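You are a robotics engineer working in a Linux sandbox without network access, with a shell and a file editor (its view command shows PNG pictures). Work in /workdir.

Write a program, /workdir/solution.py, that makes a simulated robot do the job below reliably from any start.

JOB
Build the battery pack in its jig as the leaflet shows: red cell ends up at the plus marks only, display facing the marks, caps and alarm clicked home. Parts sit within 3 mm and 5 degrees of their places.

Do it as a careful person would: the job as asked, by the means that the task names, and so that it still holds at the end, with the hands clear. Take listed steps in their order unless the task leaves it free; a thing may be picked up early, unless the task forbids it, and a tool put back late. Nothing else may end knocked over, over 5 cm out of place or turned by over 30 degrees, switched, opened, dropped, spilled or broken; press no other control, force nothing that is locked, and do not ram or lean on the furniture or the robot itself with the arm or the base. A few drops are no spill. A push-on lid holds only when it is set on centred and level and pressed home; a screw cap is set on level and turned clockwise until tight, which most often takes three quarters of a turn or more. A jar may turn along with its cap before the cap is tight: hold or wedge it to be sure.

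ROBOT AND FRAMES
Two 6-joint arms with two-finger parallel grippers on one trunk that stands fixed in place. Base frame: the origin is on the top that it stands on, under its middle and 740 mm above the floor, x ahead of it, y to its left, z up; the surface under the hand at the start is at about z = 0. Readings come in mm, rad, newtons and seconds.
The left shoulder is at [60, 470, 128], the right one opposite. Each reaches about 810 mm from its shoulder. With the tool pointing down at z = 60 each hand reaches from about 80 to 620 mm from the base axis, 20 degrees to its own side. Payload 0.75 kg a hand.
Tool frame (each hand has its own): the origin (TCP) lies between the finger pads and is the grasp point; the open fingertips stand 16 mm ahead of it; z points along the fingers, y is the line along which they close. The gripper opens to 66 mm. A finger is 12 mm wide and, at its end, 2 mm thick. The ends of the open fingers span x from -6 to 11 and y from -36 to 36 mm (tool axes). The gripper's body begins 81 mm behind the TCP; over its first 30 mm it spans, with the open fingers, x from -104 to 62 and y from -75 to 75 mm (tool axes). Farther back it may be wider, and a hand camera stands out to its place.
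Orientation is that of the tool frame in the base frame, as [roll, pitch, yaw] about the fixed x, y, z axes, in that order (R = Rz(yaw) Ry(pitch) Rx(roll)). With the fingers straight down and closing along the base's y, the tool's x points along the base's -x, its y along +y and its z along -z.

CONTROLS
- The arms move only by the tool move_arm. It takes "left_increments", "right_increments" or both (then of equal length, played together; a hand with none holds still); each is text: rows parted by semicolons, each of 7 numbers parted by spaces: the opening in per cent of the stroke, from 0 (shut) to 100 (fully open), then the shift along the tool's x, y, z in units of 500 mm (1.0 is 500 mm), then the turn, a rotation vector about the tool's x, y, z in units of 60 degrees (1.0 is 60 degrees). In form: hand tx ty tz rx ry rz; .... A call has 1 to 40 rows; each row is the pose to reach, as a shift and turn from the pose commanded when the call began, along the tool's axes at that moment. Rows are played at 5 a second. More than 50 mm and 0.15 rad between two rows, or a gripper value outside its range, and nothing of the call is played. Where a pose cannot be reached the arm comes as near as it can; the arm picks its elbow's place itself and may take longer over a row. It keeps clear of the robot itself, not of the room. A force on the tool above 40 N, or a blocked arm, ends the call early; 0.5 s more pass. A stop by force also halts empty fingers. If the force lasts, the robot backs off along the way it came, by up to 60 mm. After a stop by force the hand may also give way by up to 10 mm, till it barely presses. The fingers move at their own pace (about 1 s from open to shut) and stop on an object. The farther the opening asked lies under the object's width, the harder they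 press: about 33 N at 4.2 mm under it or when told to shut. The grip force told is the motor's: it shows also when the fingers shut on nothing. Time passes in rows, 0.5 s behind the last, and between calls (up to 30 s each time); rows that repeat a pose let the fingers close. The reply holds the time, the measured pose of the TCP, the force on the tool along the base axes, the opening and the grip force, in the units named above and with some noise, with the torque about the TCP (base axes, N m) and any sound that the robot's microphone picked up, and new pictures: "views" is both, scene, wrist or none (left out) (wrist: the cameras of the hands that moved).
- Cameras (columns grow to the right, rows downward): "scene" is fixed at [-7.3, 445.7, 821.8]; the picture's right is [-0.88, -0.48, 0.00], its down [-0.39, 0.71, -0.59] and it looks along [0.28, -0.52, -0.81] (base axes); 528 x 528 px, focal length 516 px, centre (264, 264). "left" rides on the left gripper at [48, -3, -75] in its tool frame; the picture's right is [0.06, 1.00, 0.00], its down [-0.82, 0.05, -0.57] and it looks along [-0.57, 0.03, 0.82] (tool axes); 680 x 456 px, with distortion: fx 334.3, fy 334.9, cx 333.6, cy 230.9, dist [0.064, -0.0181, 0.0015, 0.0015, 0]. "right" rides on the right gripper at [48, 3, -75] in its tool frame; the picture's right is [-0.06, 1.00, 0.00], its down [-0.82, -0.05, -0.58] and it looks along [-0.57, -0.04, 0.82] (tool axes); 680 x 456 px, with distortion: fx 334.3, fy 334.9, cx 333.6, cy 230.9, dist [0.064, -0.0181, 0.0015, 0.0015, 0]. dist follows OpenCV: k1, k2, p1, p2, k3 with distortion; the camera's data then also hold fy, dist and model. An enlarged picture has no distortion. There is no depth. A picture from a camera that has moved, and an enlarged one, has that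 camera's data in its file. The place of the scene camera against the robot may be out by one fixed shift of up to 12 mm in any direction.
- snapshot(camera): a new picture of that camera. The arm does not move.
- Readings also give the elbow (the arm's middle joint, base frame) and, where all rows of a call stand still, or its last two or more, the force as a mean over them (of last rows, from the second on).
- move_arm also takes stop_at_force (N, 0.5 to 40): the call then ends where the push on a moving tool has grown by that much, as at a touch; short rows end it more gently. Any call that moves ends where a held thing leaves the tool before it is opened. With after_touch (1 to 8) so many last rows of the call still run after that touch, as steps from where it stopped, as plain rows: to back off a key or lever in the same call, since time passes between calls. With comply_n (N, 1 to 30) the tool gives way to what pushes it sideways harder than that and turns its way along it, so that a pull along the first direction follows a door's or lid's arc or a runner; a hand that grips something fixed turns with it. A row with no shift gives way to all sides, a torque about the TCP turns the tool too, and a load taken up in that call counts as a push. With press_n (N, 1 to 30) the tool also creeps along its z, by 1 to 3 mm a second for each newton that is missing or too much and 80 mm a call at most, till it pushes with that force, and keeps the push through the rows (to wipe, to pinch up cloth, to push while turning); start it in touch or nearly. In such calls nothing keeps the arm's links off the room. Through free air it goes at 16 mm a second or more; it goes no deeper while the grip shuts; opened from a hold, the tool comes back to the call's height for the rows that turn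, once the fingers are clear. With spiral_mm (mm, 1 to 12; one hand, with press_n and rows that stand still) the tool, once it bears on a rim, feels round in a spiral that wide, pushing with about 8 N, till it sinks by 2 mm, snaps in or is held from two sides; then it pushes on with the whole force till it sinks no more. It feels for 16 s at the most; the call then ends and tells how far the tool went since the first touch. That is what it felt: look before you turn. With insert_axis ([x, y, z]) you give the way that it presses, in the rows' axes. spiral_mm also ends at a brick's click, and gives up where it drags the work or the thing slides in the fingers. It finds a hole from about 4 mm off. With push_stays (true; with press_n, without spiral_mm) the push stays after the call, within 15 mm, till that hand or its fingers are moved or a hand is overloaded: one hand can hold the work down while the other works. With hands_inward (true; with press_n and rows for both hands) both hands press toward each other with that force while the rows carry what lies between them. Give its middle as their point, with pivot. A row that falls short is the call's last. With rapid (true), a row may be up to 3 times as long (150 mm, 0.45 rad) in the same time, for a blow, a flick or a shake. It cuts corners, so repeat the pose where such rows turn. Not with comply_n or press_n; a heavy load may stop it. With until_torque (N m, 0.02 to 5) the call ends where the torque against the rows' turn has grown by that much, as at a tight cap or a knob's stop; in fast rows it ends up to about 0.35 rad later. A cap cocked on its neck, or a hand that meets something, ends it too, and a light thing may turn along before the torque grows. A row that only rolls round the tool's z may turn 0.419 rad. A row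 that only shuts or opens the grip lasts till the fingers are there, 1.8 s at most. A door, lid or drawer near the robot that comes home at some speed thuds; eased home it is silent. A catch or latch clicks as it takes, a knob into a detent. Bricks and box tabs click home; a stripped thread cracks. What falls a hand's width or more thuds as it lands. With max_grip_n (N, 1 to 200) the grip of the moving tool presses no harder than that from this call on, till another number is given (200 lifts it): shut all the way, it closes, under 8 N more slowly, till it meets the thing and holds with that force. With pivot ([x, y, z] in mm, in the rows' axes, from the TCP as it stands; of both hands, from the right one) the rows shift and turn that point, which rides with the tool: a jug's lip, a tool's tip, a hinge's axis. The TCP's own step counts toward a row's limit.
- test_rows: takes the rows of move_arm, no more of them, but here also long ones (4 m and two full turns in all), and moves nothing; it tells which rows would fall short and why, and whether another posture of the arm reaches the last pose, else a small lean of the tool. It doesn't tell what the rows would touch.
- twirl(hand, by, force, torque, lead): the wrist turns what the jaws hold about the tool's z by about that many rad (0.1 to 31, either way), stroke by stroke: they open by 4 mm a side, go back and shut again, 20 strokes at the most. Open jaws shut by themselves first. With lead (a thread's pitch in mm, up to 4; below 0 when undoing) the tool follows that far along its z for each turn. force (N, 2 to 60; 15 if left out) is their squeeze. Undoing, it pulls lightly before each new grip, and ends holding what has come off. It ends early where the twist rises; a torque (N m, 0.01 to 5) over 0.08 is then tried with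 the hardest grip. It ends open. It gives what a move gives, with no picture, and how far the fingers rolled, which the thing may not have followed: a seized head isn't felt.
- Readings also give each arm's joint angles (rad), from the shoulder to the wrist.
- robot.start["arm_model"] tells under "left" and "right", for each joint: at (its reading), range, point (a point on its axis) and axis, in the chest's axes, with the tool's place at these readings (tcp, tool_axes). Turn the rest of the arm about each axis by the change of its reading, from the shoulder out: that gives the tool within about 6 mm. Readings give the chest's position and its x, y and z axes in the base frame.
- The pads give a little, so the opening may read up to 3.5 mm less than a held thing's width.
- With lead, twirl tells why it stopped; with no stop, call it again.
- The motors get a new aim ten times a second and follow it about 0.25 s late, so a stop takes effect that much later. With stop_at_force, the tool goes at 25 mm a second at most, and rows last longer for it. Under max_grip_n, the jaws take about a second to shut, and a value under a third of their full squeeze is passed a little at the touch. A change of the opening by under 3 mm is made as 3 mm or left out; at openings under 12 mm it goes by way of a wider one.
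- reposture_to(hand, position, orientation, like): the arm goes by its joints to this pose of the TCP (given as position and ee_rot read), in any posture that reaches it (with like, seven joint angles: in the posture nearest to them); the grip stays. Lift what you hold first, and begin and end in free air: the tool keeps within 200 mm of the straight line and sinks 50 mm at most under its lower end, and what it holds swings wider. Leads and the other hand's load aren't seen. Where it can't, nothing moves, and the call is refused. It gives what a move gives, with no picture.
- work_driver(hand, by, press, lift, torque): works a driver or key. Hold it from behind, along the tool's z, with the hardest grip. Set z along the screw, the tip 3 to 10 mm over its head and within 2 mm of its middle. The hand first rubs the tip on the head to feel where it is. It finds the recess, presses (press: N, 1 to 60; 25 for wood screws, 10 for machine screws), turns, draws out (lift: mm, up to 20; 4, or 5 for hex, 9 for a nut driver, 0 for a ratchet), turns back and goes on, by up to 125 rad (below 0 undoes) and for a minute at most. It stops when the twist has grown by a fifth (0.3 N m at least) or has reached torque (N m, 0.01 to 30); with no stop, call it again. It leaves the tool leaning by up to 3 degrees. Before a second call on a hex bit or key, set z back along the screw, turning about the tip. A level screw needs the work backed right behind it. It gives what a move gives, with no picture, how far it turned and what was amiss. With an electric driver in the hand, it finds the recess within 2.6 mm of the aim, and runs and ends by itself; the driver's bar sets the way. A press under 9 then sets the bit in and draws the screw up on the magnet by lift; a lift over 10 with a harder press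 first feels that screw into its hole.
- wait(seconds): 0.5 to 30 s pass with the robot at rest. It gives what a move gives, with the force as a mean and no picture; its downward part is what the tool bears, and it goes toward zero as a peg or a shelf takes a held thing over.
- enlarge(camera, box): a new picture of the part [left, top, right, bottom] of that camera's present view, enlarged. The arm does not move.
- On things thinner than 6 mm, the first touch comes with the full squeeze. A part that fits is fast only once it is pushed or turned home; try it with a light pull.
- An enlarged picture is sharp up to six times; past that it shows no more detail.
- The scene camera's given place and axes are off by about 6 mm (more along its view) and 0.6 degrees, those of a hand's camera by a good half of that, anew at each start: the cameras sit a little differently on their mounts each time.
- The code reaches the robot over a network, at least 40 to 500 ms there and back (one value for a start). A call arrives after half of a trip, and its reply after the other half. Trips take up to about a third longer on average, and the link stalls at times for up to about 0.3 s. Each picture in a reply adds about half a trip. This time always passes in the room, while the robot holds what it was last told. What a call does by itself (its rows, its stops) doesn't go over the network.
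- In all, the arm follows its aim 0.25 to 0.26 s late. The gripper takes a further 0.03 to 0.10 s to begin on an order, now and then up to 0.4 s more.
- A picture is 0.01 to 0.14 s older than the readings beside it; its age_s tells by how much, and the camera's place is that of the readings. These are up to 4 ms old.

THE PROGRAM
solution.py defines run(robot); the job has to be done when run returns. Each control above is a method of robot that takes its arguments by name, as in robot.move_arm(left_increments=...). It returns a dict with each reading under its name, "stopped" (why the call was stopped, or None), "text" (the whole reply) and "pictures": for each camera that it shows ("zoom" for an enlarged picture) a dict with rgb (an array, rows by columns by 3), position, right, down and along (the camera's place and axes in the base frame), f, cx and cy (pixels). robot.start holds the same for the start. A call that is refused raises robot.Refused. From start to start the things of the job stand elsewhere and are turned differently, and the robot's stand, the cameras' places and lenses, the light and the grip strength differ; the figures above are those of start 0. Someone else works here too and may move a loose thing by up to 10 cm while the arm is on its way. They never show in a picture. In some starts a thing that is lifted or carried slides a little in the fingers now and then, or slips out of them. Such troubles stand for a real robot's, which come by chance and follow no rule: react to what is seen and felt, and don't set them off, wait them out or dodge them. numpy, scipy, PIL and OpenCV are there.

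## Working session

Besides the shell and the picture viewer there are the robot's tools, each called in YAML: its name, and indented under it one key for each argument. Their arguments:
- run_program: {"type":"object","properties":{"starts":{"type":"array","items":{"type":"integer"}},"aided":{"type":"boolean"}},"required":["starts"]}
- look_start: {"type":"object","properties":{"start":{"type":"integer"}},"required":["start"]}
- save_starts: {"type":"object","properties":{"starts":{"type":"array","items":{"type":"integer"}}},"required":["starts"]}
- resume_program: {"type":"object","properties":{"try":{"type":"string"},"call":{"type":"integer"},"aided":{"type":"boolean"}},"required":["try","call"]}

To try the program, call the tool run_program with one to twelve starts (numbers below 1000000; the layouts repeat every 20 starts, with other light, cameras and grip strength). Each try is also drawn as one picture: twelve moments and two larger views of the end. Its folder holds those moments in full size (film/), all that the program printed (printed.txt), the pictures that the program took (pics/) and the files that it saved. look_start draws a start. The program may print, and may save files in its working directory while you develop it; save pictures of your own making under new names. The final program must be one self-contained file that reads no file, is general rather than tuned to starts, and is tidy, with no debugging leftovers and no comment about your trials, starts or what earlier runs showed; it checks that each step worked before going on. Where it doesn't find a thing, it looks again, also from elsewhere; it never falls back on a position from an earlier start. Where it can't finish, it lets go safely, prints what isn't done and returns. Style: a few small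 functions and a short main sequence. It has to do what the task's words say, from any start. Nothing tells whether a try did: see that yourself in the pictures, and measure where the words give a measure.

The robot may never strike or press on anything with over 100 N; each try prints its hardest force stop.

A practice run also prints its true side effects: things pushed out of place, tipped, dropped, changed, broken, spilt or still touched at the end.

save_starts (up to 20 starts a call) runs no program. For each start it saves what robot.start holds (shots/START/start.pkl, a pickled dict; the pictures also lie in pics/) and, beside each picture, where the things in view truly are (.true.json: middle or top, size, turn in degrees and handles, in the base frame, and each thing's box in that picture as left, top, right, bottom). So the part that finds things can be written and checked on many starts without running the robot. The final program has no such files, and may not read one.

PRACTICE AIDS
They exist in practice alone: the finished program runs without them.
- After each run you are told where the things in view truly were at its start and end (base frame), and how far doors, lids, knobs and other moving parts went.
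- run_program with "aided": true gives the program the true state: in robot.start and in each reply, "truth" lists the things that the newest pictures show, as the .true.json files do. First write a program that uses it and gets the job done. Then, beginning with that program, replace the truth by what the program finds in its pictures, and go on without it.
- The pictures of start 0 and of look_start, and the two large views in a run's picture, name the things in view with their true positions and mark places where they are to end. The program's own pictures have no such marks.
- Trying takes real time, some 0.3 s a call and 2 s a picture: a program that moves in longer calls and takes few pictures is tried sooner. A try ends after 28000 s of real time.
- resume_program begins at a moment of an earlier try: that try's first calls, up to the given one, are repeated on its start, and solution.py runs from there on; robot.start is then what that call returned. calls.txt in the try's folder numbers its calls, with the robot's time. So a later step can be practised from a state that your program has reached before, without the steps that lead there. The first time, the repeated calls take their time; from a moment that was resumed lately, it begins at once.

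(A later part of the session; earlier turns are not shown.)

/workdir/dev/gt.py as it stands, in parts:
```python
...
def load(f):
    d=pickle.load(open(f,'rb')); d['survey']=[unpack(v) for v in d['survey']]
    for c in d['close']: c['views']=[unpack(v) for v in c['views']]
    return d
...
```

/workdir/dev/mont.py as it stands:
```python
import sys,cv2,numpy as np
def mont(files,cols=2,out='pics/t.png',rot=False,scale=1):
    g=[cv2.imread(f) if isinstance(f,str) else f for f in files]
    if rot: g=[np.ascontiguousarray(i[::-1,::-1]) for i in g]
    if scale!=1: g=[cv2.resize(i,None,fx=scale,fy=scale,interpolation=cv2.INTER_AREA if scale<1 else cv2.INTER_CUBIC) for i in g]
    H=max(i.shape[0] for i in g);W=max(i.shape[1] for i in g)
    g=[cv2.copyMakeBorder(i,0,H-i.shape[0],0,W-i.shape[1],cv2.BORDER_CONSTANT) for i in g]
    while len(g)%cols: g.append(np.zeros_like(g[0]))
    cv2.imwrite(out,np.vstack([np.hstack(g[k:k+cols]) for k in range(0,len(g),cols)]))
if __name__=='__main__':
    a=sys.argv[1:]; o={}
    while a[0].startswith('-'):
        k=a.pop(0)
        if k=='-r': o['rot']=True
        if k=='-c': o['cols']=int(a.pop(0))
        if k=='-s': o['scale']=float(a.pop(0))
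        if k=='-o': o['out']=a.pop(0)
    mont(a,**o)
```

```bash
cd /workdir && cat src/i_recognise.py src/j_plan.py src/k_skills.py src/l_main.py
```

```text
# ---------------------------------------------------------------- recognising the parts

def likelihoods(rgb):
    """How likely these colours are under each paint, plain or in glare."""
    paints = np.array(list(PAINT.values()))
    tone, like = tones(rgb)[..., None, :], 0
    for share, typical in ((1, TONES), (0.5, tones(np.minimum(1.15 * paints + 40, 255)))):
        strength, out, off = norm(typical[:, :2], axis=1), unit(typical[:, :2] + 1e-4), tone - typical
        miss = np.stack([(off[..., :2] * out).sum(-1), (off[..., :2] * out[:, ::-1] * (1, -1)).sum(-1), off[..., 2]], -1)
        spread = np.c_[0.04 + 0.2 * strength, 0.04 + 0.07 * strength, 0.17 + 0 * strength]
        spread[[HUE["wood"], HUE["mat"]], :2] = 0.055, 0.04
        like = like + share * np.float32((1 + ((miss / spread) ** 2).sum(-1) / 6) ** -4 / spread.prod(1))
    return like


class Evidence:
    """For every second pixel of a view, how much it speaks for each paint rather than for the bare bench."""

    def __init__(self, bench, view, *sought):
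        self.view, rgb = view, view.soft[::2, ::2]
        self.pixels = np.dstack(np.meshgrid(*map(np.arange, rgb.shape[1::-1]))) * 2
        ground = view.on_level(self.pixels, BOARD_TOP)
        inside = (BOARD.half[0] - np.abs(apply(inv(bench.board), ground) - BOARD.mid[0]))[..., :2].min(2)
        weight = view.open[::2, ::2] * (inside > -230) * np.where(bench.clutter[spot(ground)] > 0, 0.2, 1)
        gain = ((rgb + 1) / np.where(inside[..., None] > 0, PAINT["mat"], PAINT["wood"]))[weight == 1]
        like = likelihoods(rgb / (np.median(gain, axis=0) if len(gain) > 500 else 1))
        bare = (like[..., HUE["wood"]] * (inside < 6) + like[..., HUE["mat"]] * (inside > -6))[..., None]
        self.votes = np.float32(weight[..., None] * (like - bare - 3) / (like + bare + 12))
        for shape, at in bench.bodies(*sought):
            self.explain(shape, at)

    def explain(self, shape, at):
        """Lets a known body account for the pixels that it covers."""
        for lo, hi, paint in zip(shape.lo, shape.hi, shape.paint):
            corners = apply(at, np.array(np.meshgrid(*zip(lo, hi))).reshape(3, -1).T)
            if paint != HUE["mat"] and apply(inv(self.view.pose), corners)[:, 2].min() > 20:
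                outline = cv2.convexHull(np.int32(np.rint(self.view.project(corners) / 2)))
                covered = widen(cv2.fillConvexPoly(np.zeros(self.votes.shape[:2], np.uint8), outline, 1), 2) > 0
                alike = norm(TONES[:, :2] - TONES[paint, :2], axis=1) < 0.25
                votes = self.votes[covered]
                self.votes[covered] = np.maximum(votes, 0) * ~alike * (votes[:, paint, None] < 0.2)


def support(kind, poses, evidence, count=400):
    """The evidence for a part at each of these poses, and how much of it could have been seen."""
    points, normals, paints = (column[:count] for column in kind.skin)
    points, normals = apply(poses, points), normals @ poses[:, :3, :3].swapaxes(1, 2)
    total, seen = 0, 0
    for one in evidence:
        to_eye = one.view.eye - points[:, 0]
        facing = np.maximum(normals @ (350 * to_eye / (to_eye ** 2).sum(1, keepdims=True))[..., None], 0)[..., 0]
        column, row = np.clip(one.view.project(points) / 2 + 0.5, 0, one.pixels[-1, -1] / 2).astype(int).transpose(2, 0, 1)
        votes = one.votes[row, column, paints]
        total, seen = total + (facing * votes).mean(1), seen + (facing * np.abs(votes)).mean(1)
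    return total, seen


def draw_poses(kind, evidence, floor, count):
    """Resting poses that put some point of the part on some pixel of its main paint."""
    points, _, paints = kind.skin
    main = np.bincount(paints).argmax()
    poses = turn(Z, RNG.uniform(0, 360, count)) @ RNG.choice(kind.rests, count)
    point = apply(poses, RNG.choice(points[paints == main], count)[:, None])[:, 0]
    for one, k in zip(evidence, np.array_split(np.arange(count), len(evidence))):
        weight = cv2.erode(np.maximum(one.votes[..., main], 0), np.ones((2, 2))).ravel() ** 4 + 1e-9
        pixels = RNG.choice(one.pixels.reshape(-1, 2), len(k), p=weight / weight.sum())
        level = floor[spot(one.view.on_level(pixels, point[k, 2:]))][:, None] + RNG.exponential(3, (len(k), 1))
        poses[k, :3, 3] += one.view.on_level(pixels, point[k, 2:] + level) - point[k]
    return poses


def improve(kind, poses, evidence, floor, keeps=(40, 40, 30, 30, 20, 20, 12, 12, 8, 8, 6, 6, 4, 4)):
    """Jiggles the most promising poses towards more evidence and a likely way to lie. Gives the best."""
    size = kind.shape.bounds[1] - kind.shape.bounds[0]
    sigma = np.r_[2 + size / 8, 200 / np.maximum(size[[1, 2, 1]], size[[2, 0, 0]]) + 3]
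    score = support(kind, poses, evidence, 60)[0]
    for keep, scale in zip(keeps, np.geomspace(1, 0.15, len(keeps))):
        jiggle = RNG.normal(size=(keep, 30, 6)) * sigma * scale * (RNG.random((keep, 30, 6)) < 0.5)
        jiggle[:, 0] = 0
        tries = poses[np.argsort(-score)[:keep], None] @ pose(kind.middle) @ step(jiggle) @ pose(-kind.middle)
        tilt = angle(tries[..., None, 2, :3], kind.rests[:, 2, :3]).min(-1)
        points = apply(tries, kind.skin[0][:80])
        gap = (points[..., 2] - floor[spot(points)]).min(-1)
        scores = support(kind, tries.reshape(-1, 4, 4), evidence, int(60 / scale))[0].reshape(keep, -1)
        scores /= 1 + (scores > 0) * ((tilt / 80) ** 2 + (gap / 20) ** 2)
        poses, score = tries[np.arange(keep), scores.argmax(1)], scores.max(1)
    return poses[score.argmax()]


def recognise(bench, kind, evidence):
    """The best supported pose of one more part of this kind, or None."""
    built = bench.bodies(*(part for part in bench.parts if part.seat is None))
    floor = cv2.erode(np.maximum(relief(built), bench.clutter - 70), np.ones((3, 3)))
    for _ in range(4):
        at = improve(kind, draw_poses(kind, evidence, floor, 5000), evidence, floor)
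        total, seen = np.ravel(support(kind, at[None], evidence))
        DEBUG(kind.name, apply(at, kind.middle), 'total %.2f quality %.2f' % (total, total / (seen + 0.05)))
        for one in evidence:
            one.explain(kind.shape, at)
        if total > 0.3 * (seen + 0.05):
            return at


def take_stock(bench, views):
    """Finds the clutter and all the parts that are not yet built in."""
    bench.parts = [part for part in bench.parts if part.seat is not None]
    bench.clutter = find_clutter(bench, views)
    evidence = [Evidence(bench, view) for view in views]
    for kind in KINDS:
        for _ in range(kind.count - sum(part.kind is kind for part in bench.parts)):
            at = recognise(bench, kind, evidence)
            if at is not None:
                bench.parts.append(Part(kind, at))


def flaws(view, shape, at):
    """How much the picture has of edges on a body's plain faces, and of plainness where it has a hole."""
    pixels = np.dstack(np.meshgrid(*map(np.arange, view.open.shape[::-1])))[::3, ::3]
    far, paint = shape.cast(apply(inv(at), view.eye), view.rays(pixels.reshape(-1, 2)) @ at[:3, :3])
    body = np.uint8(far < np.inf).reshape(pixels.shape[:2]) & view.open[::3, ::3]
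    hole = body & (paint == HUE["dark"]).reshape(body.shape)
    plain, size = body - hole, int(0.4 * view.f / norm(at[:3, 3] - view.eye) + 0.5)
    for pixel in visible_edges(view, shape, at, ())[1]:
        cv2.circle(plain, np.int32(np.rint(pixel / 3)), size, 0, -1)
    bright = tones(cv2.blur(view.soft, (3, 3))[::3, ::3])[..., 2]
    slope = cv2.morphologyEx(bright, cv2.MORPH_GRADIENT, np.ones((2, 2)))
    stray = (slope[cv2.erode(plain, np.ones((3, 3))) > 0] > 0.06).sum() / (plain.sum() + 50)
    even = hole.sum() > 40 and np.ptp(np.percentile(bright[cv2.erode(hole, np.ones((2, 2))) > 0], [5, 95])) < 0.04
    return 2 * stray + 0.2 * even


def best_way_up(kind, at, views, others):
    """Tries all the ways a part could lie near this pose on close views. Gives the best, and its merit."""
    middle = apply(at, kind.middle)
    flat = at[:3, np.abs(at[2, :3]).argmin()]
    yaws = turn(Z, np.degrees(np.arctan2(flat[1], flat[0])) + np.arange(0, 360, 30))
    ways = [at]
    for way in (yaws[:, None] @ pose(rot=kind.rests[:, :3, :3])).reshape(-1, 4, 4):
        if all(norm(unstep(inv(way) @ old @ kind.twins)[:, 3:], axis=1).min() > 14 for old in ways):
            ways.append(pose(middle) @ way @ pose(-kind.middle))
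    for sigma, some, keep in (([3, 3, 3, 5, 5, 9], views[:1], 6), ([3, 3, 3, 5, 5, 5], views, 1)):
        tried = []
        for way in ways:
            merit = 0
            for view in some:
                way, share, _ = fit(kind.shape, way, [view], sigma, others, pose(apply(way, kind.middle)))
                merit += (share - (flaws(view, kind.shape, way) if keep == 1 else 0)) / len(some)
            tried.append((merit, way))
        merits, ways = zip(*sorted(tried, key=lambda t: -t[0])[:keep])
        DEBUG('   merits', np.array(sorted(t[0] for t in tried)[::-1][:4]))
    return ways[0], merits[0]


# ---------------------------------------------------------------- planning grasps

ROOM = 12  # how much wider than a part the fingers open for it


@lru_cache
def grasps(kind):
    """Every way to hold a kind of part: the tool's pose on the part, the width pinched, and a cost."""
    found = []
    for point, axis, width, cost in kind.pinches:
        points, grade = hand_points(width + 4)
        for side, lean, (depth, shallow) in product(ENDS, range(-180, 180, 10), ((1.5, 2), (4, 0.5), (7, 0))):
            along = X if axis is Z else -Z
            square = pose(point, np.c_[np.cross(side * axis, along), side * axis, along])
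            tool = square @ turn(Y, lean) @ pose((depth - TIP) * Z)
            if apply(inv(tool), kind.shape.corners)[:, 2].min() > -40:
                if (kind.shape.gaps(apply(tool, points[grade == 0])) > 0.5).all():
                    found.append((tool, width, cost + shallow))
    return [np.array(column) for column in zip(*found)]


def hold_cost(arm, tools, width, middle, clear, upright):
    """How unwise it is to hold a part with these tool poses: for the arm, for the camera's view, and for the lean."""
    below = apply(inv(tools @ arm.mount), (middle - 35 * Z)[..., None, :])[:, 0]
    return (hand_cost(arm, tools, width + ROOM, clear) + 0.3 * strain(arm.joints(pose(40 * Z) @ tools))
            + (15 * np.maximum(np.abs(below[:, 1] / below[:, 2]) - 0.5, 0)) ** 2
            + upright * (angle(tools[:, :3, 2], -Z) / 30) ** 2 + 30 * tools[:, 2, 1] ** 2)


def holds(bench, kind, at, clear, upright=1.0):
    """For each arm and grasp, the cost of holding a part at this pose, and the best twin of that pose."""
    on_part, widths, own = grasps(kind)
    tools = at @ kind.twins[:, None] @ on_part
    usable = (angle(tools[..., :3, 2], -Z) < 75) & (np.abs(tools[..., 2, 1]) < (0.2 if len(kind.twins) > 2 else 0.5))
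    costs = np.full((2, *usable.shape), 1e3)
    for (k, arm), width in product(enumerate(bench.arms), set(widths)):
        some = usable & (widths == width)
        if some.any():
            costs[k, some] = hold_cost(arm, tools[some], width, apply(at, kind.middle), clear, upright)
    return costs.min(1) + own / 2, at @ kind.twins[costs.argmin(1)]


def resting_places(kind, heights):
    """Poses in which a part could be put down for a new grasp, at the roomiest level spots."""
    level = np.uint8((widen(heights, 4) + widen(-heights, 4) < 0.5) & (heights < BOARD_TOP + 1))
    low = np.uint8(heights < 25)
    room, air = (2 * cv2.distanceTransform(mask, cv2.DIST_L2, 3) for mask in (level, low))
    size = norm(kind.shape.bounds[1] - kind.shape.bounds[0]) / 2
    worth = (np.minimum(room, size + 30) + air / 3) * (room > size + 6) * (np.abs(GRID - (260, 0, 0)) < (150, 290, 1)).all(2)
    for _ in range(4):
        best = np.unravel_index(worth.argmax(), worth.shape)
        if worth[best]:
            for rest in kind.rests:
                spins = abs(rest[2, 2]) > 0.5 and len(kind.twins) > 2
                for yaw in range(0, 1 if spins else 360, 45):
                    yield pose(GRID[best] + heights[best] * Z) @ turn(Z, yaw) @ rest
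        worth[norm(GRID - GRID[best], axis=2) < 130] = 0


class Move:
    """One pick and place: the arm, its grasp, the part's pose before and after, and whether that is its seat."""

    def __init__(self, bench, part, start, end, cost, final):
        arm, grasp = np.unravel_index((start[0] + end[0]).argmin(), start[0].shape)
        self.arm, self.part, self.cost, self.final = bench.arms[arm], part, cost, final
        self.on_part, self.width, _ = (column[grasp] for column in grasps(part.kind))
        self.start, self.goal = start[1][arm, grasp], end[1][arm, grasp]


def plan(bench, part, goal, regrasp=None):
    """The first move of the cheapest way to the goal; regrasp is the price of putting the part down between."""
    kind, heights = part.kind, bench.heights(part)
    clear = clearances(heights)
    start, end = holds(bench, kind, part.at, clear), holds(bench, kind, goal, clear, 1 + kind.middle[2] / 10)
    move = Move(bench, part, start, end, (start[0] + end[0]).min(), True)
    if regrasp is None or move.cost < regrasp + 8:
        return move
    stops = [holds(bench, kind, at, clear) for at in resting_places(kind, heights)]
    if stops:
        table = np.array([stop[0].ravel() for stop in stops])
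        onward = (table + end[0].ravel()).min(1)
        onward = np.minimum(onward, [((table + row).min(1) + regrasp + onward).min() for row in table])
        costs = (table + start[0].ravel()).min(1) + regrasp + onward
        if costs.min() < move.cost:
            return Move(bench, part, start, stops[costs.argmin()], costs.min(), False)
    return move


# ---------------------------------------------------------------- picking and placing

def refit(shape, at, views, sigma, others, centre):
    """A body's pose in these views, searched ever wider about the given one, and the share of its edges found."""
    sigma, first, best = np.array(sigma), at, (at, 0.0)
    for wide in (1, 2, 4):
        at, share, _ = fit(shape, first, views, wide * sigma, others, centre)
        best = max(best, (at, share - 0.025 * wide), key=lambda f: f[1])
        if best[1] > 0.6:
            break
    at, share, _ = fit(shape, best[0], views, sigma, others, centre, False)
    DEBUG('  refit share %.2f' % share, unstep(inv(centre) @ at @ inv(first) @ centre), 'wide', wide)
    SHOW(views[-1], [(shape, at)], others)
    return at, share


def locate(bench, part, arm, sigma, centre=None):
    """Corrects a part's pose by an enlarged picture of it. Gives the share of its edges that was found."""
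    kind = part.kind
    view = arm.zoom(apply(part.at, kind.middle + 1.15 * (kind.shape.corners - kind.middle) + 4 * np.sign(kind.shape.corners - kind.middle)))
    part.at, share = refit(kind.shape, part.at, [view], sigma, bench.bodies(part), pose(part.middle) if centre is None else centre)
    return share


def inspect(bench, part):
    """Looks at a part from nearby and from several sides, to make sure where it is and how it lies."""
    kind, wide, close = part.kind, [], []
    arm = bench.arms[int(part.middle[1] < 0)]
    heading = np.degrees(np.arctan2(*(part.middle - arm.foot[:3, 3])[1::-1]))
    for k in range(3):
        reach = 170 + norm(kind.shape.bounds[1]) + 60 * (k == 0)
        options = [vantage(bench, arm, part.middle, reach, turn(Z, heading + flip) @ turn(Y, 160)) for flip in (0, 180)]
        travel(bench, arm, min(options, key=lambda option: option[1])[0])
        wide.append(sight_board(bench, arm))
        if k == 1:
            at = recognise(bench, kind, [Evidence(bench, view, part) for view in wide])
            if at is None:
                raise Trouble(f"the {kind.name} is not where it was")
            part.at = at
        if k and kind.clicks:
            close.append(arm.zoom(part.middle + (norm(kind.shape.bounds[1]) / 2 + 14) * np.r_[np.eye(3), -np.eye(3)]))
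            part.at, merit = best_way_up(kind, part.at, close, bench.bodies(part))
            SHOW(close[-1], [(kind.shape, part.at)], bench.bodies(part))
            DEBUG('  way up', part.middle, part.at[:3, 2], 'merit %.2f' % merit)
            if merit < 0.25:
                raise Trouble(f"the {kind.name} cannot be made out")
        elif k:
            return
        heading = heading + 90 if k == 0 or abs(part.at[2, 2]) > 0.7 else np.degrees(np.arctan2(*part.at[1::-1, 2]))


def pick(bench, move):
    """Takes hold of a part."""
    arm, part, name = move.arm, move.part, move.part.kind.name
    part.at, tool = move.start, move.start @ move.on_part
    above = max(apply(part.at, part.kind.shape.corners)[:, 2].max() - apply(tool, TIP * Z)[2], 8) + 18
    arm.opening = move.width + ROOM
    travel(bench, arm, pose(above * Z) @ tool)
    sight_board(bench, arm)
    if arm.tool[2, 3] > tool[2, 3] + above + 12:
        arm.plumb(pose(above * Z) @ tool, within=4)
        arm.play([arm.aim])
    if locate(bench, part, arm, [2.5, 2.5, 1.5, 2, 2, 3]) < 0.35:
        raise Trouble(f"the {name} is not where it was")
    if arm.plumb(part.at @ move.on_part) > 3:
        raise Trouble(f"the fingers cannot get at the {name}")
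    arm.relax()
    arm.grip(0)
    DEBUG('  gripped %.1f of %.1f' % (arm.width, move.width), unstep(inv(arm.tool) @ part.at @ move.on_part))
    if abs(arm.width - move.width + 1.5) > 3:
        arm.grip(move.width + ROOM)
        raise Trouble(f"the fingers missed the {name}")
    off = unstep(inv(arm.tool) @ part.at @ move.on_part)
    arm.held, part.arm, part.place = part, arm, step(off * (1, 0, 1, 0, 1, 0)) @ inv(move.on_part)


def hover(bench, arm, goal):
    """Brings the held part above a pose, and measures there how it sits in the fingers. Gives the picture."""
    part = arm.held
    aside = part.place[1, :3] @ goal[:3, :3].T * 38 * (part.kind.shape.bounds[1, 1] > 50)
    travel(bench, arm, pose(aside + (part.kind.entry + 18) * Z) @ goal @ inv(part.place))
    view = sight_board(bench, arm)
    if locate(bench, part, arm, [1.5, 0.4, 1.5, 1, 3, 1], arm.tool @ pose(TIP * Z)) < 0.3:
        raise Trouble(f"the {part.kind.name} has slipped")
    return view


def release(arm):
    """Opens the fingers and draws them up."""
    part = arm.held
    arm.relax()
    part.place, part.arm, arm.held = part.at, None, None
    arm.grip(arm.width + ROOM)
    arm.plumb(pose(35 * Z) @ arm.tool, within=4)
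    arm.play([arm.aim])


def put_down(bench, arm, goal):
    """Stands the held part on the bench."""
    part = arm.held
    hover(bench, arm, goal)
    tool = goal @ inv(part.place)
    if arm.plumb(pose(-5 * Z) @ tool, apply(part.place, part.kind.middle), 5) > 10:
        raise Trouble(f"there is no room for the {part.kind.name}")
    release(arm)


def aim(bench, arm, goal, guide, wide):
    """The goal, corrected by where the camera sees the case or the part that holds the seat."""
    kind = arm.held.kind
    shape, base = (guide.kind.shape, guide.at) if guide else (CASE, bench.board)
    mouth = apply(goal, kind.middle) + (kind.entry - kind.middle[2]) * Z
    close = arm.zoom(mouth + (norm(kind.shape.bounds[1, :2]) + 35) * np.r_[np.eye(3), -np.eye(3)] * (1, 1, 0.3))
    at, share = refit(shape, base, [wide, close], [0.8, 0.8, 0.5, 0.2, 0.2, 0.3], bench.bodies(guide or BOARD), pose(mouth))
    return (at @ inv(base) if share > 0.3 else np.eye(4)) @ goal


def insert(bench, arm, goal, guide):
    """Sinks the held part into its seat, aiming anew whenever it sticks on the way, and pushes it home."""
    part, kind = arm.held, arm.held.kind
    for offset in ((0, 0, 0), (0, 0, 0), (1, 0, 0), (-1, 0, 0), (0, 1, 0), (0, -1, 0)):
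        seat = pose(offset) @ aim(bench, arm, goal, guide, hover(bench, arm, goal))
        tool = seat @ inv(part.place)
        point = apply(inv(tool), apply(seat, kind.middle) - kind.middle)
        left = arm.plumb(pose(-3 * Z) @ tool, point, kind.entry + 3, 14) - 3
        DEBUG('  left %.1f' % left)
        if left < max(kind.entry / 4, 3.5):
            break
        SHOW(arm.look(), [(kind.shape, part.at)], [])
        arm.relax()
    else:
        raise Trouble(f"the {kind.name} does not go in")
    if kind.clicks and not arm.clicked:
        left = arm.plumb(pose(-3 * Z) @ tool, point, kind.entry + 3, 34) - 3
        DEBUG('  pressed, left %.1f' % left, arm.clicked)
    release(arm)
    part.at = seat
    share = locate(bench, part, arm, [1, 1, 1.5, 1, 1, 1])
    off = unstep(inv(seat) @ part.at)
    DEBUG('  seated', part.middle, 'off', off)
    if share < 0.3 or norm(part.middle - apply(seat, kind.middle)) > 4:
        raise Trouble(f"the {kind.name} does not sit in its place")


# ---------------------------------------------------------------- the job

def look_around(bench):
    """Finds the board, and then all that is on the bench."""
    if bench.board is not None:
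        park(bench, *bench.arms)
    board, share = find_board(View(bench.robot.snapshot(camera="scene")["pictures"]["scene"]))
    if bench.board is None or share > 0.3 and norm(unstep(inv(bench.board) @ board) * np.repeat([1, 4], 3)) > 8:
        bench.board = board
        for part in bench.parts:
            part.at = part.at if part.seat is None else board @ part.seat
    take_stock(bench, survey(bench))


def free_hands(bench):
    """Puts down whatever the hands still hold, at the handiest free spot."""
    for arm in bench.arms:
        part = arm.held
        if part:
            arm.play([arm.aim] * 3)
            if arm.width < 5:
                part.place, part.arm, arm.held = part.at, None, None
                continue
            heights = bench.heights(part)
            places = (np.array(list(resting_places(part.kind, heights)))[:, None] @ part.kind.twins).reshape(-1, 4, 4)
            middles = apply(places, part.kind.middle[None])[:, 0]
            costs = hold_cost(arm, places @ inv(part.place), arm.width, middles, clearances(heights), 1)
            put_down(bench, arm, places[costs.argmin()])


def install(bench, kind, seat, by, careful):
    """Builds in the handiest part of a kind, by way of new grasps where it lies awkwardly."""
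    goal, guide = bench.board @ seat, next((part for part in bench.parts if part.kind is by), None)
    loose = [part for part in bench.parts if part.kind is kind and part.seat is None]
    if not loose:
        raise Trouble(f"no {kind.name} is to be seen")
    part = min(loose, key=lambda part: plan(bench, part, goal).cost) if loose[1:] else loose[0]
    for _ in range(5):
        if careful or kind.clicks or abs(part.at[2, 2]) < 0.7:
            inspect(bench, part)
        move = plan(bench, part, goal, 8)
        DEBUG('MOVE', kind.name, part.middle, move.arm.side, 'cost %.1f' % move.cost, move.final, 't', move.arm.reply['t'], 'tilts %.0f %.0f' % (angle((move.start @ move.on_part)[:3, 2], -Z), angle((move.goal @ move.on_part)[:3, 2], -Z)), 'width', move.width, 'cpu %.0f' % time.process_time())
        if move.cost > 150:
            break
        pick(bench, move)
        if move.final:
            insert(bench, move.arm, move.goal, guide)
            part.seat = seat
            return
        put_down(bench, move.arm, move.goal)
        careful = True
    raise Trouble(f"there is no way to bring the {kind.name} to its place")


def run(robot):
    bench, todo, troubles = Bench(robot), list(STEPS), 0
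    in_doubt = True
    while todo and troubles < 6:
        try:
            if in_doubt:
                free_hands(bench)
                look_around(bench)
            in_doubt = False
            install(bench, *todo[0], troubles > 0)
            todo, troubles = todo[1:], 0
        except (Trouble, robot.Refused) as trouble:
            print(f"Trying again: {trouble}.")
            DEBUG('TROUBLE', trouble)
            in_doubt, troubles = True, troubles + 1
    try:
        free_hands(bench)
        park(bench, *bench.arms)
    except (Trouble, robot.Refused) as trouble:
        print(f"The hands could not be cleared: {trouble}.")
    print("Not built in: " + ", ".join(kind.name for kind, _, _ in todo) + "." if todo else "The pack is built.")
```

```bash
cd /workdir && cat dev/dbg.py dev/ev.sh dev/build.py dev/shw.py; ls runs | tail -20; ls runs/015_start0 | head -20
```

```text
import pickle, time
np.set_printoptions(precision=2, suppress=True, linewidth=170)
def DEBUG(*a):
    if globals().get('OFFLINE'): return print(*a)
    with open('debug.txt', 'a') as f: print(*a, file=f)
def pack(v):
    return dict(png=cv2.imencode('.png', np.dstack([v.rgb, v.open]))[1], f=v.f, centre=v.centre, pose=v.pose)
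def unpack(d):
    im = cv2.imdecode(d['png'], cv2.IMREAD_UNCHANGED)
    v = View(dict(rgb=np.ascontiguousarray(im[..., :3]), f=d['f'], cx=d['centre'][0] + .5, cy=d['centre'][1] + .5), d['pose']); v.open = np.ascontiguousarray(im[..., 3])
    return v
class Spy:
    def __init__(s, robot): s.robot, s.start, s.Refused, s.truth = robot, robot.start, robot.Refused, {}; s.keep(robot.start)
    def keep(s, r):
        for t in r.get('truth') or []: s.truth[(t['name'], tuple(t['centre']))] = t
        if r.get('truth'): s.last = r['truth']
        return r
    def __getattr__(s, k): return lambda **kw: s.keep(getattr(s.robot, k)(**kw))

import re
def HEARD(r):
    m = re.findall(r'[^\n]*(?:click|sound|thud|heard)[^\n]*', r['text'], re.I)
    return ' | '.join(m)[:200]
SHOWN = [0]
def SHOW(view, bodies, others):
    if globals().get('OFFLINE'): return
    im = view.rgb[:, :, ::-1].copy(); im[view.open == 0] //= 2
    for s, at in bodies:
        for p in visible_edges(view, s, at, others)[1]:
            cv2.circle(im, tuple(np.int32(np.rint(p * 16))), 14, (255, 0, 255), -1, cv2.LINE_AA, 4)
    SHOWN[0] += 1; cv2.putText(im, str(SHOWN[0]), (5, 25), 0, 0.8, (255, 255, 255), 2)
    cv2.imwrite('show%03d.jpg' % SHOWN[0], im); DEBUG('  [show %d]' % SHOWN[0])
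    pickle.dump(dict(view=pack(view), bodies=[(s.solids, at) for s, at in bodies], others=[(s.solids, at) for s, at in others]), open('show%03d.pkl' % SHOWN[0], 'wb'))
CALLS = []
def TRACE(arm):
    r = arm.reply
    CALLS.append((arm.side, r['t'], arm.aim.copy(), arm.q.copy(), arm.force, r[arm.side + '_moment'], arm.width, arm.sag.copy()))
    extra = [l for l in r['text'].split('\n') if l.strip() and not l.startswith(('left_', 'right_', 'chest', 't:', 'left joints', 'right joints'))]
    extra = [l for l in extra if '.png' not in l]
    if extra or r['stopped']: DEBUG('  TEXT', r['t'], r['stopped'], extra)
def STEP(arm, miss, spin, barred):
    DEBUG('    step', miss, spin, arm.force, 'B' * int(barred))
if 'run' in globals() and not globals().get('OFFLINE'):
    real_run = run
    def run(robot):
        t0 = time.time()
        try: real_run(robot)
        finally:
            pickle.dump(CALLS, open('calls.pkl', 'wb')); DEBUG('END real %.0f cpu %.0f' % (time.time() - t0, time.process_time()))
#!/bin/bash
# dev/ev.sh run_prefix [pattern]
for d in runs/$1*; do echo "== $d"; grep -h "${2:-TROUBLE\|END}" $d/debug.txt | grep -v 'None \[.hardest\|None \[.stops' | sed 's/  */ /g' | cut -c1-${3:-150}; done
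"""python dev/build.py [extra.py ...] -> solution.py (src + extras). Files named z_* are left out when extras are given."""
import sys, glob
extra = sys.argv[1:]
files = sorted(glob.glob('/workdir/src/*.py'))
open('/workdir/solution.py', 'w').write(''.join(open(f).read() for f in files + extra))
exec(open('/workdir/dev/lib.py').read())
def getshow(run, n):
    d=pickle.load(open('/workdir/runs/%s/show%03d.pkl'%(run,n),'rb'))
    S=lambda s: next((k.shape for k in KINDS if len(k.shape.solids)==len(s) and k.shape.solids[0][6]==s[0][6]), None) or (CASE if len(s)==len(CASE.solids) else BOARD)
    return unpack(d['view']), [(S(s),at) for s,at in d['bodies']], [(S(s),at) for s,at in d['others']]
def worthpic(view, shape, at, others, scale=1):
    pt,px,n,pa=visible_edges(view,shape,at,others)
    st,like=edge_response(view,px,n,pa,7); where,worth=nearest_peaks(st,like,np.zeros(len(px)),1.2)
    im=cv2.resize(view.rgb[:,:,::-1],None,fx=scale,fy=scale,interpolation=cv2.INTER_CUBIC)
    for p,w in zip((px+.5)*scale-.5,worth): cv2.circle(im,tuple(np.int32(np.rint(p*16))),24,(255*(1-w),255*w,255*(1-w)),-1,cv2.LINE_AA,4)
    return im
009_start0
010_start0
011_start2
011_start4
012_start10
012_start13
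012_start21
012_start3
012_start32
012_start39
012_start47
012_start54
012_start69
013_start0
013_start17
014_start0
015_start0
015_start10
015_start17
015_start2
calls.pkl
calls.txt
debug.txt
film
film.png
pics
printed.txt
show001.jpg
show001.pkl
show002.jpg
show002.pkl
show003.jpg
show003.pkl
show004.jpg
show004.pkl
show005.jpg
show005.pkl
show006.jpg
show006.pkl
show007.jpg
```

```bash
cd /workdir && dev/ev.sh 015_start17 'TROUBLE\|MOVE\|^cell\|way up\|END\|heard\|seated\|left ' 170 | head -90; cat runs/015_start17/printed.txt | head -30
```

```text
== runs/015_start17
 sight left share 0.58 [ 8.32 -3.85 -1.04 -1.24 -0.1 -1.32] [0.49 0.62 0.36 0.11 0.07 0.05]
 sight left share 0.52 [ 1.54 3.36 1.19 0.39 0.4 -0.73] [0.54 0.59 0.31 0.11 0.08 0.07]
 sight left share 0.59 [-1.07 -6.11 -1.61 -0. -0.33 -0.21] [0.59 0.64 0.41 0.13 0.09 0.06]
 sight left share 0.58 [ 0.41 -1.05 -0.48 -0.04 0.05 0.07] [0.67 0.69 0.47 0.11 0.1 0.07]
 sight left share 0.52 [ 0.73 -1.68 0.71 -0.23 -0.15 -0.12] [0.69 0.74 0.46 0.12 0.12 0.1 ]
cell [399.99 111.53 43.95] total 1.04 quality 0.89
cell [265.84 128.71 45.51] total 0.94 quality 0.91
cell [226.62 219.14 44.58] total 0.72 quality 0.82
cell [325.14 173.73 42.81] total 0.67 quality 0.91
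cell [265.07 172.78 45.01] total 0.52 quality 0.89
cell [324.4 216.89 44.47] total 0.27 quality 0.83
MOVE cell [265.84 128.71 45.51] left cost 2.5 True t 44.0 tilts 19 20 width 21 cpu 25
 sight left share 0.74 [ 1.7 -1.19 0.38 -0.15 -0.09 -0.2 ] [0.34 0.34 0.28 0.07 0.08 0.09]
 sight left share 0.81 [-1.05 -0.43 -1.91 -0.23 -0.05 0.14] [0.32 0.64 0.39 0.14 0.07 0.11]
 left -1.4
 seated [283.96 -76.18 48.77] off [-0.15 0.69 1. -0.12 0.1 0. ]
MOVE cell [226.62 219.14 44.58] left cost 2.3 True t 201.0 tilts 9 10 width 21 cpu 31
 sight left share 0.69 [ 0.34 -0.63 0.66 -0.19 -0.06 0.05] [0.43 0.47 0.25 0.13 0.11 0.09]
 TEXT 236.4 stopped in row 1 (left hand): the held thing left the tool; the commanded pose is now the measured one ['stopped in row 1 (left hand): the held thing left the
TROUBLE the left arm was stopped (stopped in row 1 (left hand): the held thing left the tool; the commanded pose is now the measured one)
 sight left share 0.65 [ 0.03 -0.85 0.13 -0.14 0.01 0.02] [0.51 0.66 0.39 0.13 0.07 0.06]
 sight left share 0.68 [ 0.15 3.28 0.79 0.48 0.09 -0.21] [0.56 0.65 0.32 0.12 0.09 0.08]
 sight left share 0.65 [-0.51 0.66 1.04 0.14 0.13 0.09] [0.62 0.66 0.46 0.13 0.09 0.06]
 sight left share 0.70 [-0.22 -0.37 0.19 -0.04 0.08 0.05] [0.82 0.77 0.59 0.12 0.13 0.09]
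 sight left share 0.59 [-0.25 1.13 -0.29 0.19 -0.02 0.17] [0.71 0.74 0.5 0.14 0.13 0.11]
cell [227.46 217.67 44.53] total 0.82 quality 0.88
cell [267.12 173.53 44.79] total 0.71 quality 0.92
cell [400.36 111.34 44.81] total 0.47 quality 0.83
cell [326.33 174.33 45.65] total 0.37 quality 0.87
cell [332.26 219.59 45.99] total 0.21 quality 0.78
 sight left share 0.77 [-0.04 -1.59 1.55 -0.19 -0.02 0.1 ] [0.61 0.7 0.51 0.12 0.09 0.1 ]
 sight left share 0.69 [ 0.83 -1.88 0.2 -0.22 -0.14 -0.21] [0.52 0.47 0.3 0.11 0.12 0.07]
cell [326.42 218.91 44.59] total 0.47 quality 0.88
MOVE cell [326.42 218.91 44.59] left cost 38.0 False t 361.0 tilts 40 50 width 21 cpu 61
 sight left share 0.65 [0.11 0.39 1.44 0. 0.14 0.03] [0.43 0.53 0.2 0.15 0.14 0.06]
 sight left share 0.67 [ 0.54 3.73 0.31 0.45 -0.02 -0.33] [0.57 0.57 0.39 0.1 0.1 0.09]
 sight left share 0.74 [ 1.03 -0.96 1.96 -0.03 0.02 0.12] [0.66 0.69 0.47 0.08 0.09 0.1 ]
 sight left share 0.88 [ 0.03 -0.11 -0.1 0.03 -0. 0.01] [0.99 0.82 0.9 0.19 0.19 0.16]
cell [115.57 160.68 11.92] total 0.54 quality 0.78
MOVE cell [115.57 160.68 11.92] right cost 18.4 False t 349.8 tilts 42 50 width 21 cpu 69
cell [ 116.07 -186.86 36.29] total 0.50 quality 0.81
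MOVE cell [ 116.07 -186.86 36.29] right cost 0.6 True t 600.5 tilts 2 0 width 21 cpu 74
 left 35.5
 left -0.5
 seated [283.09 -50.64 48.58] off [-0.46 -0.81 0.12 -0.42 0.42 -0. ]
MOVE cell [267.12 173.53 44.79] left cost 0.9 True t 484.7 tilts 9 10 width 21 cpu 81
 sight left share 0.67 [-0.71 -0.83 0.2 -0.13 0.27 0.17] [0.43 0.36 0.2 0.12 0.12 0.06]
 sight left share 0.73 [-0.09 0.02 0.28 -0.01 0.13 -0. ] [0.41 0.51 0.32 0.09 0.09 0.09]
 left 0.8
 seated [283.9 -26.53 48.85] off [ 1.21 -1.54 -1.47 -0.14 0. 0. ]
MOVE cell [227.46 217.67 44.53] left cost 0.7 True t 839.7 tilts 0 0 width 21 cpu 86
 sight left share 0.74 [ 0.19 -0.5 0.98 -0.11 -0. -0.09] [0.52 0.45 0.22 0.11 0.13 0.09]
 sight left share 0.66 [-1.41 0.85 0.13 0.18 0.37 0.05] [0.49 0.56 0.43 0.1 0.1 0.08]
 left 3.8
 seated [283.92 -1.78 48.84] off [-1.87 -0.84 4.25 0.86 0.52 -0. ]
TROUBLE the cell does not sit in its place
 sight left share 0.64 [ 0.15 0.58 0.06 0.07 0.03 -0.08] [0.49 0.64 0.35 0.12 0.07 0.05]
 sight left share 0.70 [-0.32 1.42 0.06 0.13 0.13 -0.04] [0.54 0.62 0.32 0.12 0.09 0.07]
 sight left share 0.65 [ 0.36 -1.09 0.05 -0.26 -0. 0. ] [0.61 0.65 0.43 0.13 0.09 0.06]
 sight left share 0.71 [-0.09 0.34 -0. 0.06 -0.02 0.01] [0.76 0.7 0.5 0.11 0.12 0.09]
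 sight left share 0.67 [ 1.06 -0.49 0.33 -0.02 -0.1 -0.05] [0.7 0.75 0.47 0.13 0.12 0.11]
cell [400.69 111.71 45.67] total 0.65 quality 0.87
cell [283.73 0.2 48.62] total 0.48 quality 0.90
cell [331.12 173.65 45.85] total 0.23 quality 0.79
 sight left share 0.79 [ 0.37 0.27 0.04 0.02 -0. -0.06] [0.49 0.56 0.39 0.09 0.08 0.1 ]
 sight left share 0.71 [-0.48 -0.46 -0.6 -0.19 0.14 0.18] [0.43 0.45 0.29 0.11 0.08 0.06]
cell [283.13 -1.73 48.34] total 0.34 quality 0.86
MOVE cell [283.13 -1.73 48.34] right cost 0.7 True t 1045.6 tilts 1 0 width 21 cpu 110
 left 0.2
 seated [282.65 -0.87 48.5 ] off [ 1.21 -0.16 0.38 0.22 0.21 -0. ]
MOVE cell [400.69 111.71 45.67] right cost 32.1 False t 1165.4 tilts 49 40 width 21 cpu 118
TROUBLE the right arm was stopped (stopped in row 6 (right hand): the arm was blocked (upper arm on something outside); the commanded pose is now the measured one)
 sight left share 0.64 [-0.33 0.31 0.2 0.08 0.05 -0.07] [0.5 0.63 0.35 0.12 0.07 0.05]
 sight left share 0.69 [-0.97 1.34 -0.02 0.15 0.17 -0.08] [0.54 0.63 0.33 0.12 0.09 0.07]
 sight left share 0.66 [ 0.59 -1.08 -0.24 -0.24 -0.05 -0.03] [0.61 0.66 0.43 0.13 0.09 0.06]
 sight left share 0.71 [-0.49 0.42 -0.19 0.07 0.02 0.01] [0.76 0.7 0.5 0.11 0.12 0.09]
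 sight left share 0.66 [ 0.91 -0.18 0.36 0.02 -0.11 -0.07] [0.68 0.75 0.48 0.13 0.12 0.11]
cell [ 110.89 -189.13 11.95] total 0.42 quality 0.85
cell [331.87 172.79 46.51] total 0.25 quality 0.81
TROUBLE the right arm was stopped (stopped in row 5 (right hand): the arm was blocked (upper arm on something outside); the commanded pose is now the measured one)
 sight left share 0.64 [-0.07 0.44 0.16 0.05 0.04 -0.05] [0.49 0.63 0.35 0.12 0.07 0.05]
 sight left share 0.70 [-0.59 1.08 -0.45 0.05 0.13 -0.06] [0.55 0.63 0.33 0.12 0.09 0.07]
 sight left share 0.65 [ 0.6 -0.99 -0.01 -0.21 -0.05 0. ] [0.61 0.66 0.42 0.13 0.09 0.06]
 sight left share 0.71 [-0.46 0.37 0.08 0.07 0.04 0.01] [0.75 0.69 0.5 0.11 0.12 0.09]
 sight left share 0.66 [ 0.84 -0.41 0.54 -0.03 -0.13 -0.1 ] [0.69 0.75 0.48 0.13 0.12 0.11]
cell [ 111.63 -188.47 12.1 ] total 0.42 quality 0.83
cell [328.91 175.28 48.35] total 0.25 quality 0.82
TROUBLE the right arm was stopped (stopped in row 5 (right hand): the arm was blocked (upper arm on something outside); the commanded pose is now the measured one)
 sight left share 0.65 [-0.26 0.5 0.17 0.07 0.04 -0.04] [0.49 0.63 0.35 0.12 0.07 0.05]
Trying again: the left arm was stopped (stopped in row 1 (left hand): the held thing left the tool; the commanded pose is now the measured one).
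Trying again: the cell does not sit in its place.
Trying again: the right arm was stopped (stopped in row 6 (right hand): the arm was blocked (upper arm on something outside); the commanded pose is now the measured one).
Trying again: the right arm was stopped (stopped in row 5 (right hand): the arm was blocked (upper arm on something outside); the commanded pose is now the measured one).
Trying again: the right arm was stopped (stopped in row 5 (right hand): the arm was blocked (upper arm on something outside); the commanded pose is now the measured one).
Trying again: the right arm was stopped (stopped in row 5 (right hand): the arm was blocked (upper arm on something outside); the commanded pose is now the measured one).
Trying again: the right arm was stopped (stopped in row 5 (right hand): the arm was blocked (upper arm on something outside); the commanded pose is now the measured one).
Trying again: the right arm was stopped (stopped in row 5 (right hand): the arm was blocked (upper arm on something outside); the commanded pose is now the measured one).
Not built in: cell, cell, spacer, contact board, lock cap, lock cap, alarm, socket cap.
```

```bash
cd /workdir && dev/ev.sh 015_start0 'TROUBLE\|MOVE\|END\|heard\|seated\|  left \|pressed\|gripped' 170 | head -120
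```

```text
== runs/015_start0
MOVE cell [317.8 206.72 42.94] left cost 2.5 True t 47.2 tilts 19 20 width 21 cpu 24
 gripped 19.8 of 21.0 [-0.4 1.38 0.26 -0.1 -0.11 0.33]
 left -1.1
 seated [272.87 -88.67 49.01] off [ 0.43 0.11 0.26 -0.12 0.17 -0. ]
MOVE cell [257.68 205.73 45.07] left cost 2.1 True t 218.7 tilts 8 10 width 21 cpu 30
 gripped 19.8 of 21.0 [-0.72 0.91 0.28 -0.73 -0.21 -0.23]
 left -1.7
 seated [274.16 -64.81 48.76] off [ 0.04 -0.86 -1.01 -0.08 -0.18 0. ]
MOVE cell [256.43 115.93 45.45] left cost 0.9 True t 334.9 tilts 10 10 width 21 cpu 37
 gripped 19.8 of 21.0 [-0.31 0.19 -0.09 0.25 0.02 0.31]
 left -1.5
 seated [273.62 -39.47 48.93] off [-0.62 1.01 1.01 0.01 -0.11 0. ]
MOVE cell [389.36 173.29 44.05] left cost 0.7 True t 460.7 tilts 0 0 width 21 cpu 42
 gripped 19.8 of 21.0 [-0.35 1.14 -1.04 -0.21 0.03 -0.14]
 left -1.1
 seated [274.97 -15.91 48.75] off [-0.41 -1.39 -0.13 0.63 0.41 -0. ]
MOVE cell [257.06 160.42 45.33] left cost 0.6 True t 579.7 tilts 0 0 width 21 cpu 47
 gripped 19.8 of 21.0 [-0.52 0.39 -0.57 0.14 -0.02 0.05]
 left 1.0
 seated [274.78 9.41 49.55] off [ 0.14 -1.09 -1.64 -0.35 -0.33 0. ]
MOVE cell [371.26 110.54 44.66] left cost 0.9 True t 698.2 tilts 1 0 width 21 cpu 49
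 gripped 19.8 of 21.0 [1.37 0.29 0.51 0.19 0.33 0.57]
 left -1.8
 seated [274.03 34.55 48.21] off [ 0.82 0.71 -0.73 0.02 -0.17 -0. ]
MOVE spacer [156.33 81.45 10.02] left cost 1.6 True t 811.3 tilts 11 10 width 28 cpu 51
 gripped 27.0 of 28.0 [ 0.34 -1.71 0.44 0.57 0.33 0.41]
 left 0.9
 seated [275.65 -27.48 75.67] off [ 1.34 0.41 1.2 0.32 -0.08 0.14]
MOVE contact board [ 412.79 -139.85 27.37] right cost 10.6 True t 105.4 tilts 20 20 width 13.8 cpu 53
 gripped 12.5 of 13.8 [ 0.31 1.47 -0.72 -0.22 -0.01 0.01]
TROUBLE the right arm was stopped (stopped in row 1 (right hand): the held thing left the tool; the commanded pose is now the measured one)
MOVE contact board [ 411.56 -135.41 26.17] right cost 11.2 True t 1123.6 tilts 12 10 width 13.8 cpu 69
 gripped 12.5 of 13.8 [ 0.4 0.8 0.11 -0.16 -0.14 0.03]
 left 0.4
 seated [274.36 -25.9 92.16] off [ 1. 1.55 1.53 -0.11 -0.34 0.15]
MOVE lock cap [ 192.55 -143.46 15.97] right cost 3.1 True t 1263.9 tilts 10 10 width 16.0 cpu 76
 gripped 14.8 of 16.0 [ 1.38 0.43 0.16 0.2 0.25 -0.54]
 TEXT 1349.0 None ['heard: snap']
 left 0.0
 pressed, left -5.1 False
 seated [274.24 56.5 93.4 ] off [-0.08 0.59 0.19 -1.02 -0.42 0. ]
MOVE lock cap [ 201.71 -205.97 15.54] right cost 1.0 True t 1413.3 tilts 0 0 width 16.0 cpu 83
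 gripped 14.8 of 16.0 [ 1.48 0.79 -0.43 0.29 0.08 -0.11]
 TEXT 1488.8 None ['heard: snap']
 left -0.5
 pressed, left -2.8 False
 seated [ 272.53 -111.31 94.28] off [-0.02 -0.29 0.12 -0.64 0.34 -0. ]
MOVE alarm [ 276.04 -217.26 24.79] right cost 0.0 True t 1543.9 tilts 1 0 width 12.8 cpu 94
 gripped 11.8 of 12.8 [-0.72 0.35 0.2 -0.09 0.15 0.23]
 left 0.3
 TEXT 1633.4 None ['heard: snap']
 pressed, left -0.9 False
 seated [273.06 -60.23 102.21] off [ 0.3 -0.02 -0.47 -0.52 -0.14 -0.04]
MOVE socket cap [ 248.16 -298.66 14.38] right cost 27.6 False t 1683.1 tilts 2 0 width 21.0 cpu 104
 gripped 20.1 of 21.0 [ 0.53 0.26 -0.84 0.09 0.2 0.06]
MOVE socket cap [ 347.63 -243.94 15.33] right cost 11.9 True t 1814.9 tilts 49 40 width 21.0 cpu 112
 gripped 20.1 of 21.0 [ 2.07 1.14 0.44 -0.31 0.28 0.7 ]
 TEXT 1915.6 None ['heard: snap']
 left 1.5
 pressed, left -9.2 False
 seated [275.01 11.44 103.37] off [-1.95 -0.17 2.51 0.34 0.91 0.36]
END real 1047 cpu 114
```

```bash
cd /workdir && python - <<'E'
import json,glob
t=json.load(open(glob.glob('shots/0/pics/*scene.true.json')[0]))
print(type(t), (t if isinstance(t,list) else t.keys()))
E
grep -h "heard" runs/015_start*/debug.txt | cut -c1-160 | sort | uniq | head; grep -h "leant" runs/015_start*/debug.txt | cut -c1-260 | head -5; cat dev/lib.py | head -70
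```

```text
<class 'dict'> dict_keys(['time_s', 'things'])
  TEXT 1319.2 None ['heard: snap', 'hardest press of base, trunk or arm so far: 68 N', 'stops so far: 1']
  TEXT 1349.0 None ['heard: snap']
  TEXT 1488.8 None ['heard: snap']
  TEXT 1633.4 None ['heard: snap']
  TEXT 1915.6 None ['heard: snap']
  TEXT 2027.2 None ['heard: snap']
  TEXT 2193.9 None ['heard: snap', 'hardest press of base, trunk or arm so far: 44 N']
  TEXT 2353.5 None ['heard: snap', 'hardest press of base, trunk or arm so far: 44 N']
  TEXT 1112.8 stopped in row 3 (right hand): the arm was blocked (upper arm on something outside); the commanded pose is now the measured one ['the right upper arm leant on something, up to 69 N', 'hardest press of base, trunk or arm so far: 68 N', 'stops so f
  TEXT 1116.2 None ['the right upper arm leant on something, up to 14 N', 'hardest press of base, trunk or arm so far: 68 N', 'stops so far: 1']
  TEXT 1358.6 stopped in row 9 (right hand): the arm was blocked (upper arm on something outside); the commanded pose is now the measured one ['the right upper arm leant on something, up to 53 N', 'hardest press of base, trunk or arm so far: 68 N', 'stops so f
  TEXT 1451.6 stopped in row 6 (right hand): the arm was blocked (upper arm on something outside); the commanded pose is now the measured one ['the right upper arm leant on something, up to 41 N', 'hardest press of base, trunk or arm so far: 68 N', 'stops so f
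  TEXT 1455.0 None ['the right upper arm leant on something, up to 5 N', 'hardest press of base, trunk or arm so far: 68 N', 'stops so far: 3']
import sys, json, pickle, glob, os, time
OFFLINE=True
sys.path.insert(0, '/workdir/dev')
from mont import mont
for f in [g[9:] for g in sorted(glob.glob('/workdir/src/*.py'))]:
    exec(compile(open('/workdir/' + f).read(), f, 'exec'))
exec(open('/workdir/dev/dbg.py').read())
def loadpic(png):
    d = json.load(open(png[:-4] + '.json')); d['rgb'] = np.ascontiguousarray(cv2.imread(png)[:, :, ::-1]); return d
def overlay(view, bodies, scale=2, crop=None):
    im = cv2.resize(view.rgb[:, :, ::-1], None, fx=scale, fy=scale, interpolation=cv2.INTER_CUBIC)
    for i, (s, at) in enumerate(bodies):
        _, px, n, pa = visible_edges(view, s, at, bodies[:i] + bodies[i + 1:])
        for p in (px + 0.5) * scale - 0.5:
            cv2.circle(im, tuple(np.int32(np.rint(p * 16))), 16, (255, 0, 255), -1, cv2.LINE_AA, 4)
    if crop: im = im[int(crop[1] * scale):int(crop[3] * scale), int(crop[0] * scale):int(crop[2] * scale)]
    return im
def locate(view, shape, at, sigma, others=(), coarse=True):
    frame = pose(view.eye)
    new, share, info = fit(shape, at, [view], sigma, others, frame, coarse)
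    view.pose = at @ inv(new) @ view.pose
    return share, info
from scipy.spatial import cKDTree
def bundle(make, D, free, items, spacing, widths=(4,4,3,3,2.5,2,1.5,1.2), sigd=1.0, span=14):
    D = dict(D); D0 = dict(D)
    for it, width in enumerate(widths):
        S = Shape(make(D), spacing)
        T0 = np.array(make(D), float)[:, :6]
        dT = [(np.array(make({**D, k: D[k] + 0.01}), float)[:, :6] - T0) / 0.01 for k in free]
        K = len(free); A = np.eye(K) / sigd ** 2 * 10.0; b = -np.array([D[k] - D0[k] for k in free]) / sigd ** 2 * 10; sh = []; back = []
        for I in items:
            at = I['at']; R_, J_, W_, E_ = [], [], [], []
            for v in I['views']:
                pt, px, n, pa = visible_edges(v, S, at, I.get('others', ()))
                if len(pt) < 10: continue
                loc = apply(inv(at), pt)
                corner, rounded, _ = S.edges_from(apply(inv(at), v.eye))
                idx = cKDTree(rounded).query(loc)[1]; loc = corner[idx]
                own = np.where(idx < len(S.edges[3]), S.edges[3][np.minimum(idx, len(S.edges[3]) - 1)], np.abs(S.gaps(loc) + 1e3 * ~S.round).argmin(1))
                c = np.clip((loc - S.lo[own]) / (S.hi[own] - S.lo[own]), 0, 1)
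                rows = edge_rows(v, pt, n, at)
                J_.append(np.stack([((d[own, :3] * (1 - c) + d[own, 3:] * c) * rows[:, :3]).sum(1) for d in dT], 1)); R_.append(rows)
                st, w = edge_response(v, px, n, pa, span)
                where, worth = nearest_peaks(st, w, np.zeros(len(px)), width); W_.append(worth); E_.append(where)
            if not R_: continue
            rows, Jd, worth, where = map(np.concatenate, (R_, J_, W_, E_)); sh.append(worth.mean())
            Hc = (rows.T * worth) @ rows + np.diag(1 / np.square(I.get('sigma', [2, 2, 2, 1, 1, 1]), dtype=float)); Hx = (Jd.T * worth) @ rows; g = (rows.T * worth) @ where
            A += (Jd.T * worth) @ Jd - Hx @ np.linalg.solve(Hc, Hx.T)
            b += (Jd.T * worth) @ where - Hx @ np.linalg.solve(Hc, g); back.append((I, Hc, Hx, g))
        d = np.linalg.solve(A, b)
        for k, x in zip(free, d): D[k] = round(float(D[k] + x), 3)
        for I, Hc, Hx, g in back: I['at'] = I['at'] @ step(np.linalg.solve(Hc, g - Hx.T @ d))
    print('share', np.array(sh), 'last change %.2f' % np.abs(d).max())
    print(', '.join('%s=%.2f' % (k, v) for k, v in D.items()))
    return D
def zviews(l):
    vs = [View(z) for z in l['zooms']]; full = View(l['r']['pictures'][l['side']])
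    m = cv2.dilate(MASKS[l['side']].astype(np.uint8), np.ones((3, 3)))
    for v in vs:
        v.rel = inv(full.pose) @ v.pose
        g = np.dstack(np.meshgrid(np.arange(v.rgb.shape[1]), np.arange(v.rgb.shape[0])))
        v.open[sample(m, (g - v.centre) / v.f * full.f + full.centre, cv2.INTER_NEAREST) > 0] = 0
    full.open[m > 0] = 0
    return full, vs
MASKS = pickle.load(open('/workdir/dev/masks.pkl', 'rb'))
def finger_mask(pics):
    m = np.percentile([View(p).rgb.max(2) for p in pics], 80, axis=0) < 95
    return cv2.dilate(m.astype(np.uint8), np.ones((9, 9))) > 0
```

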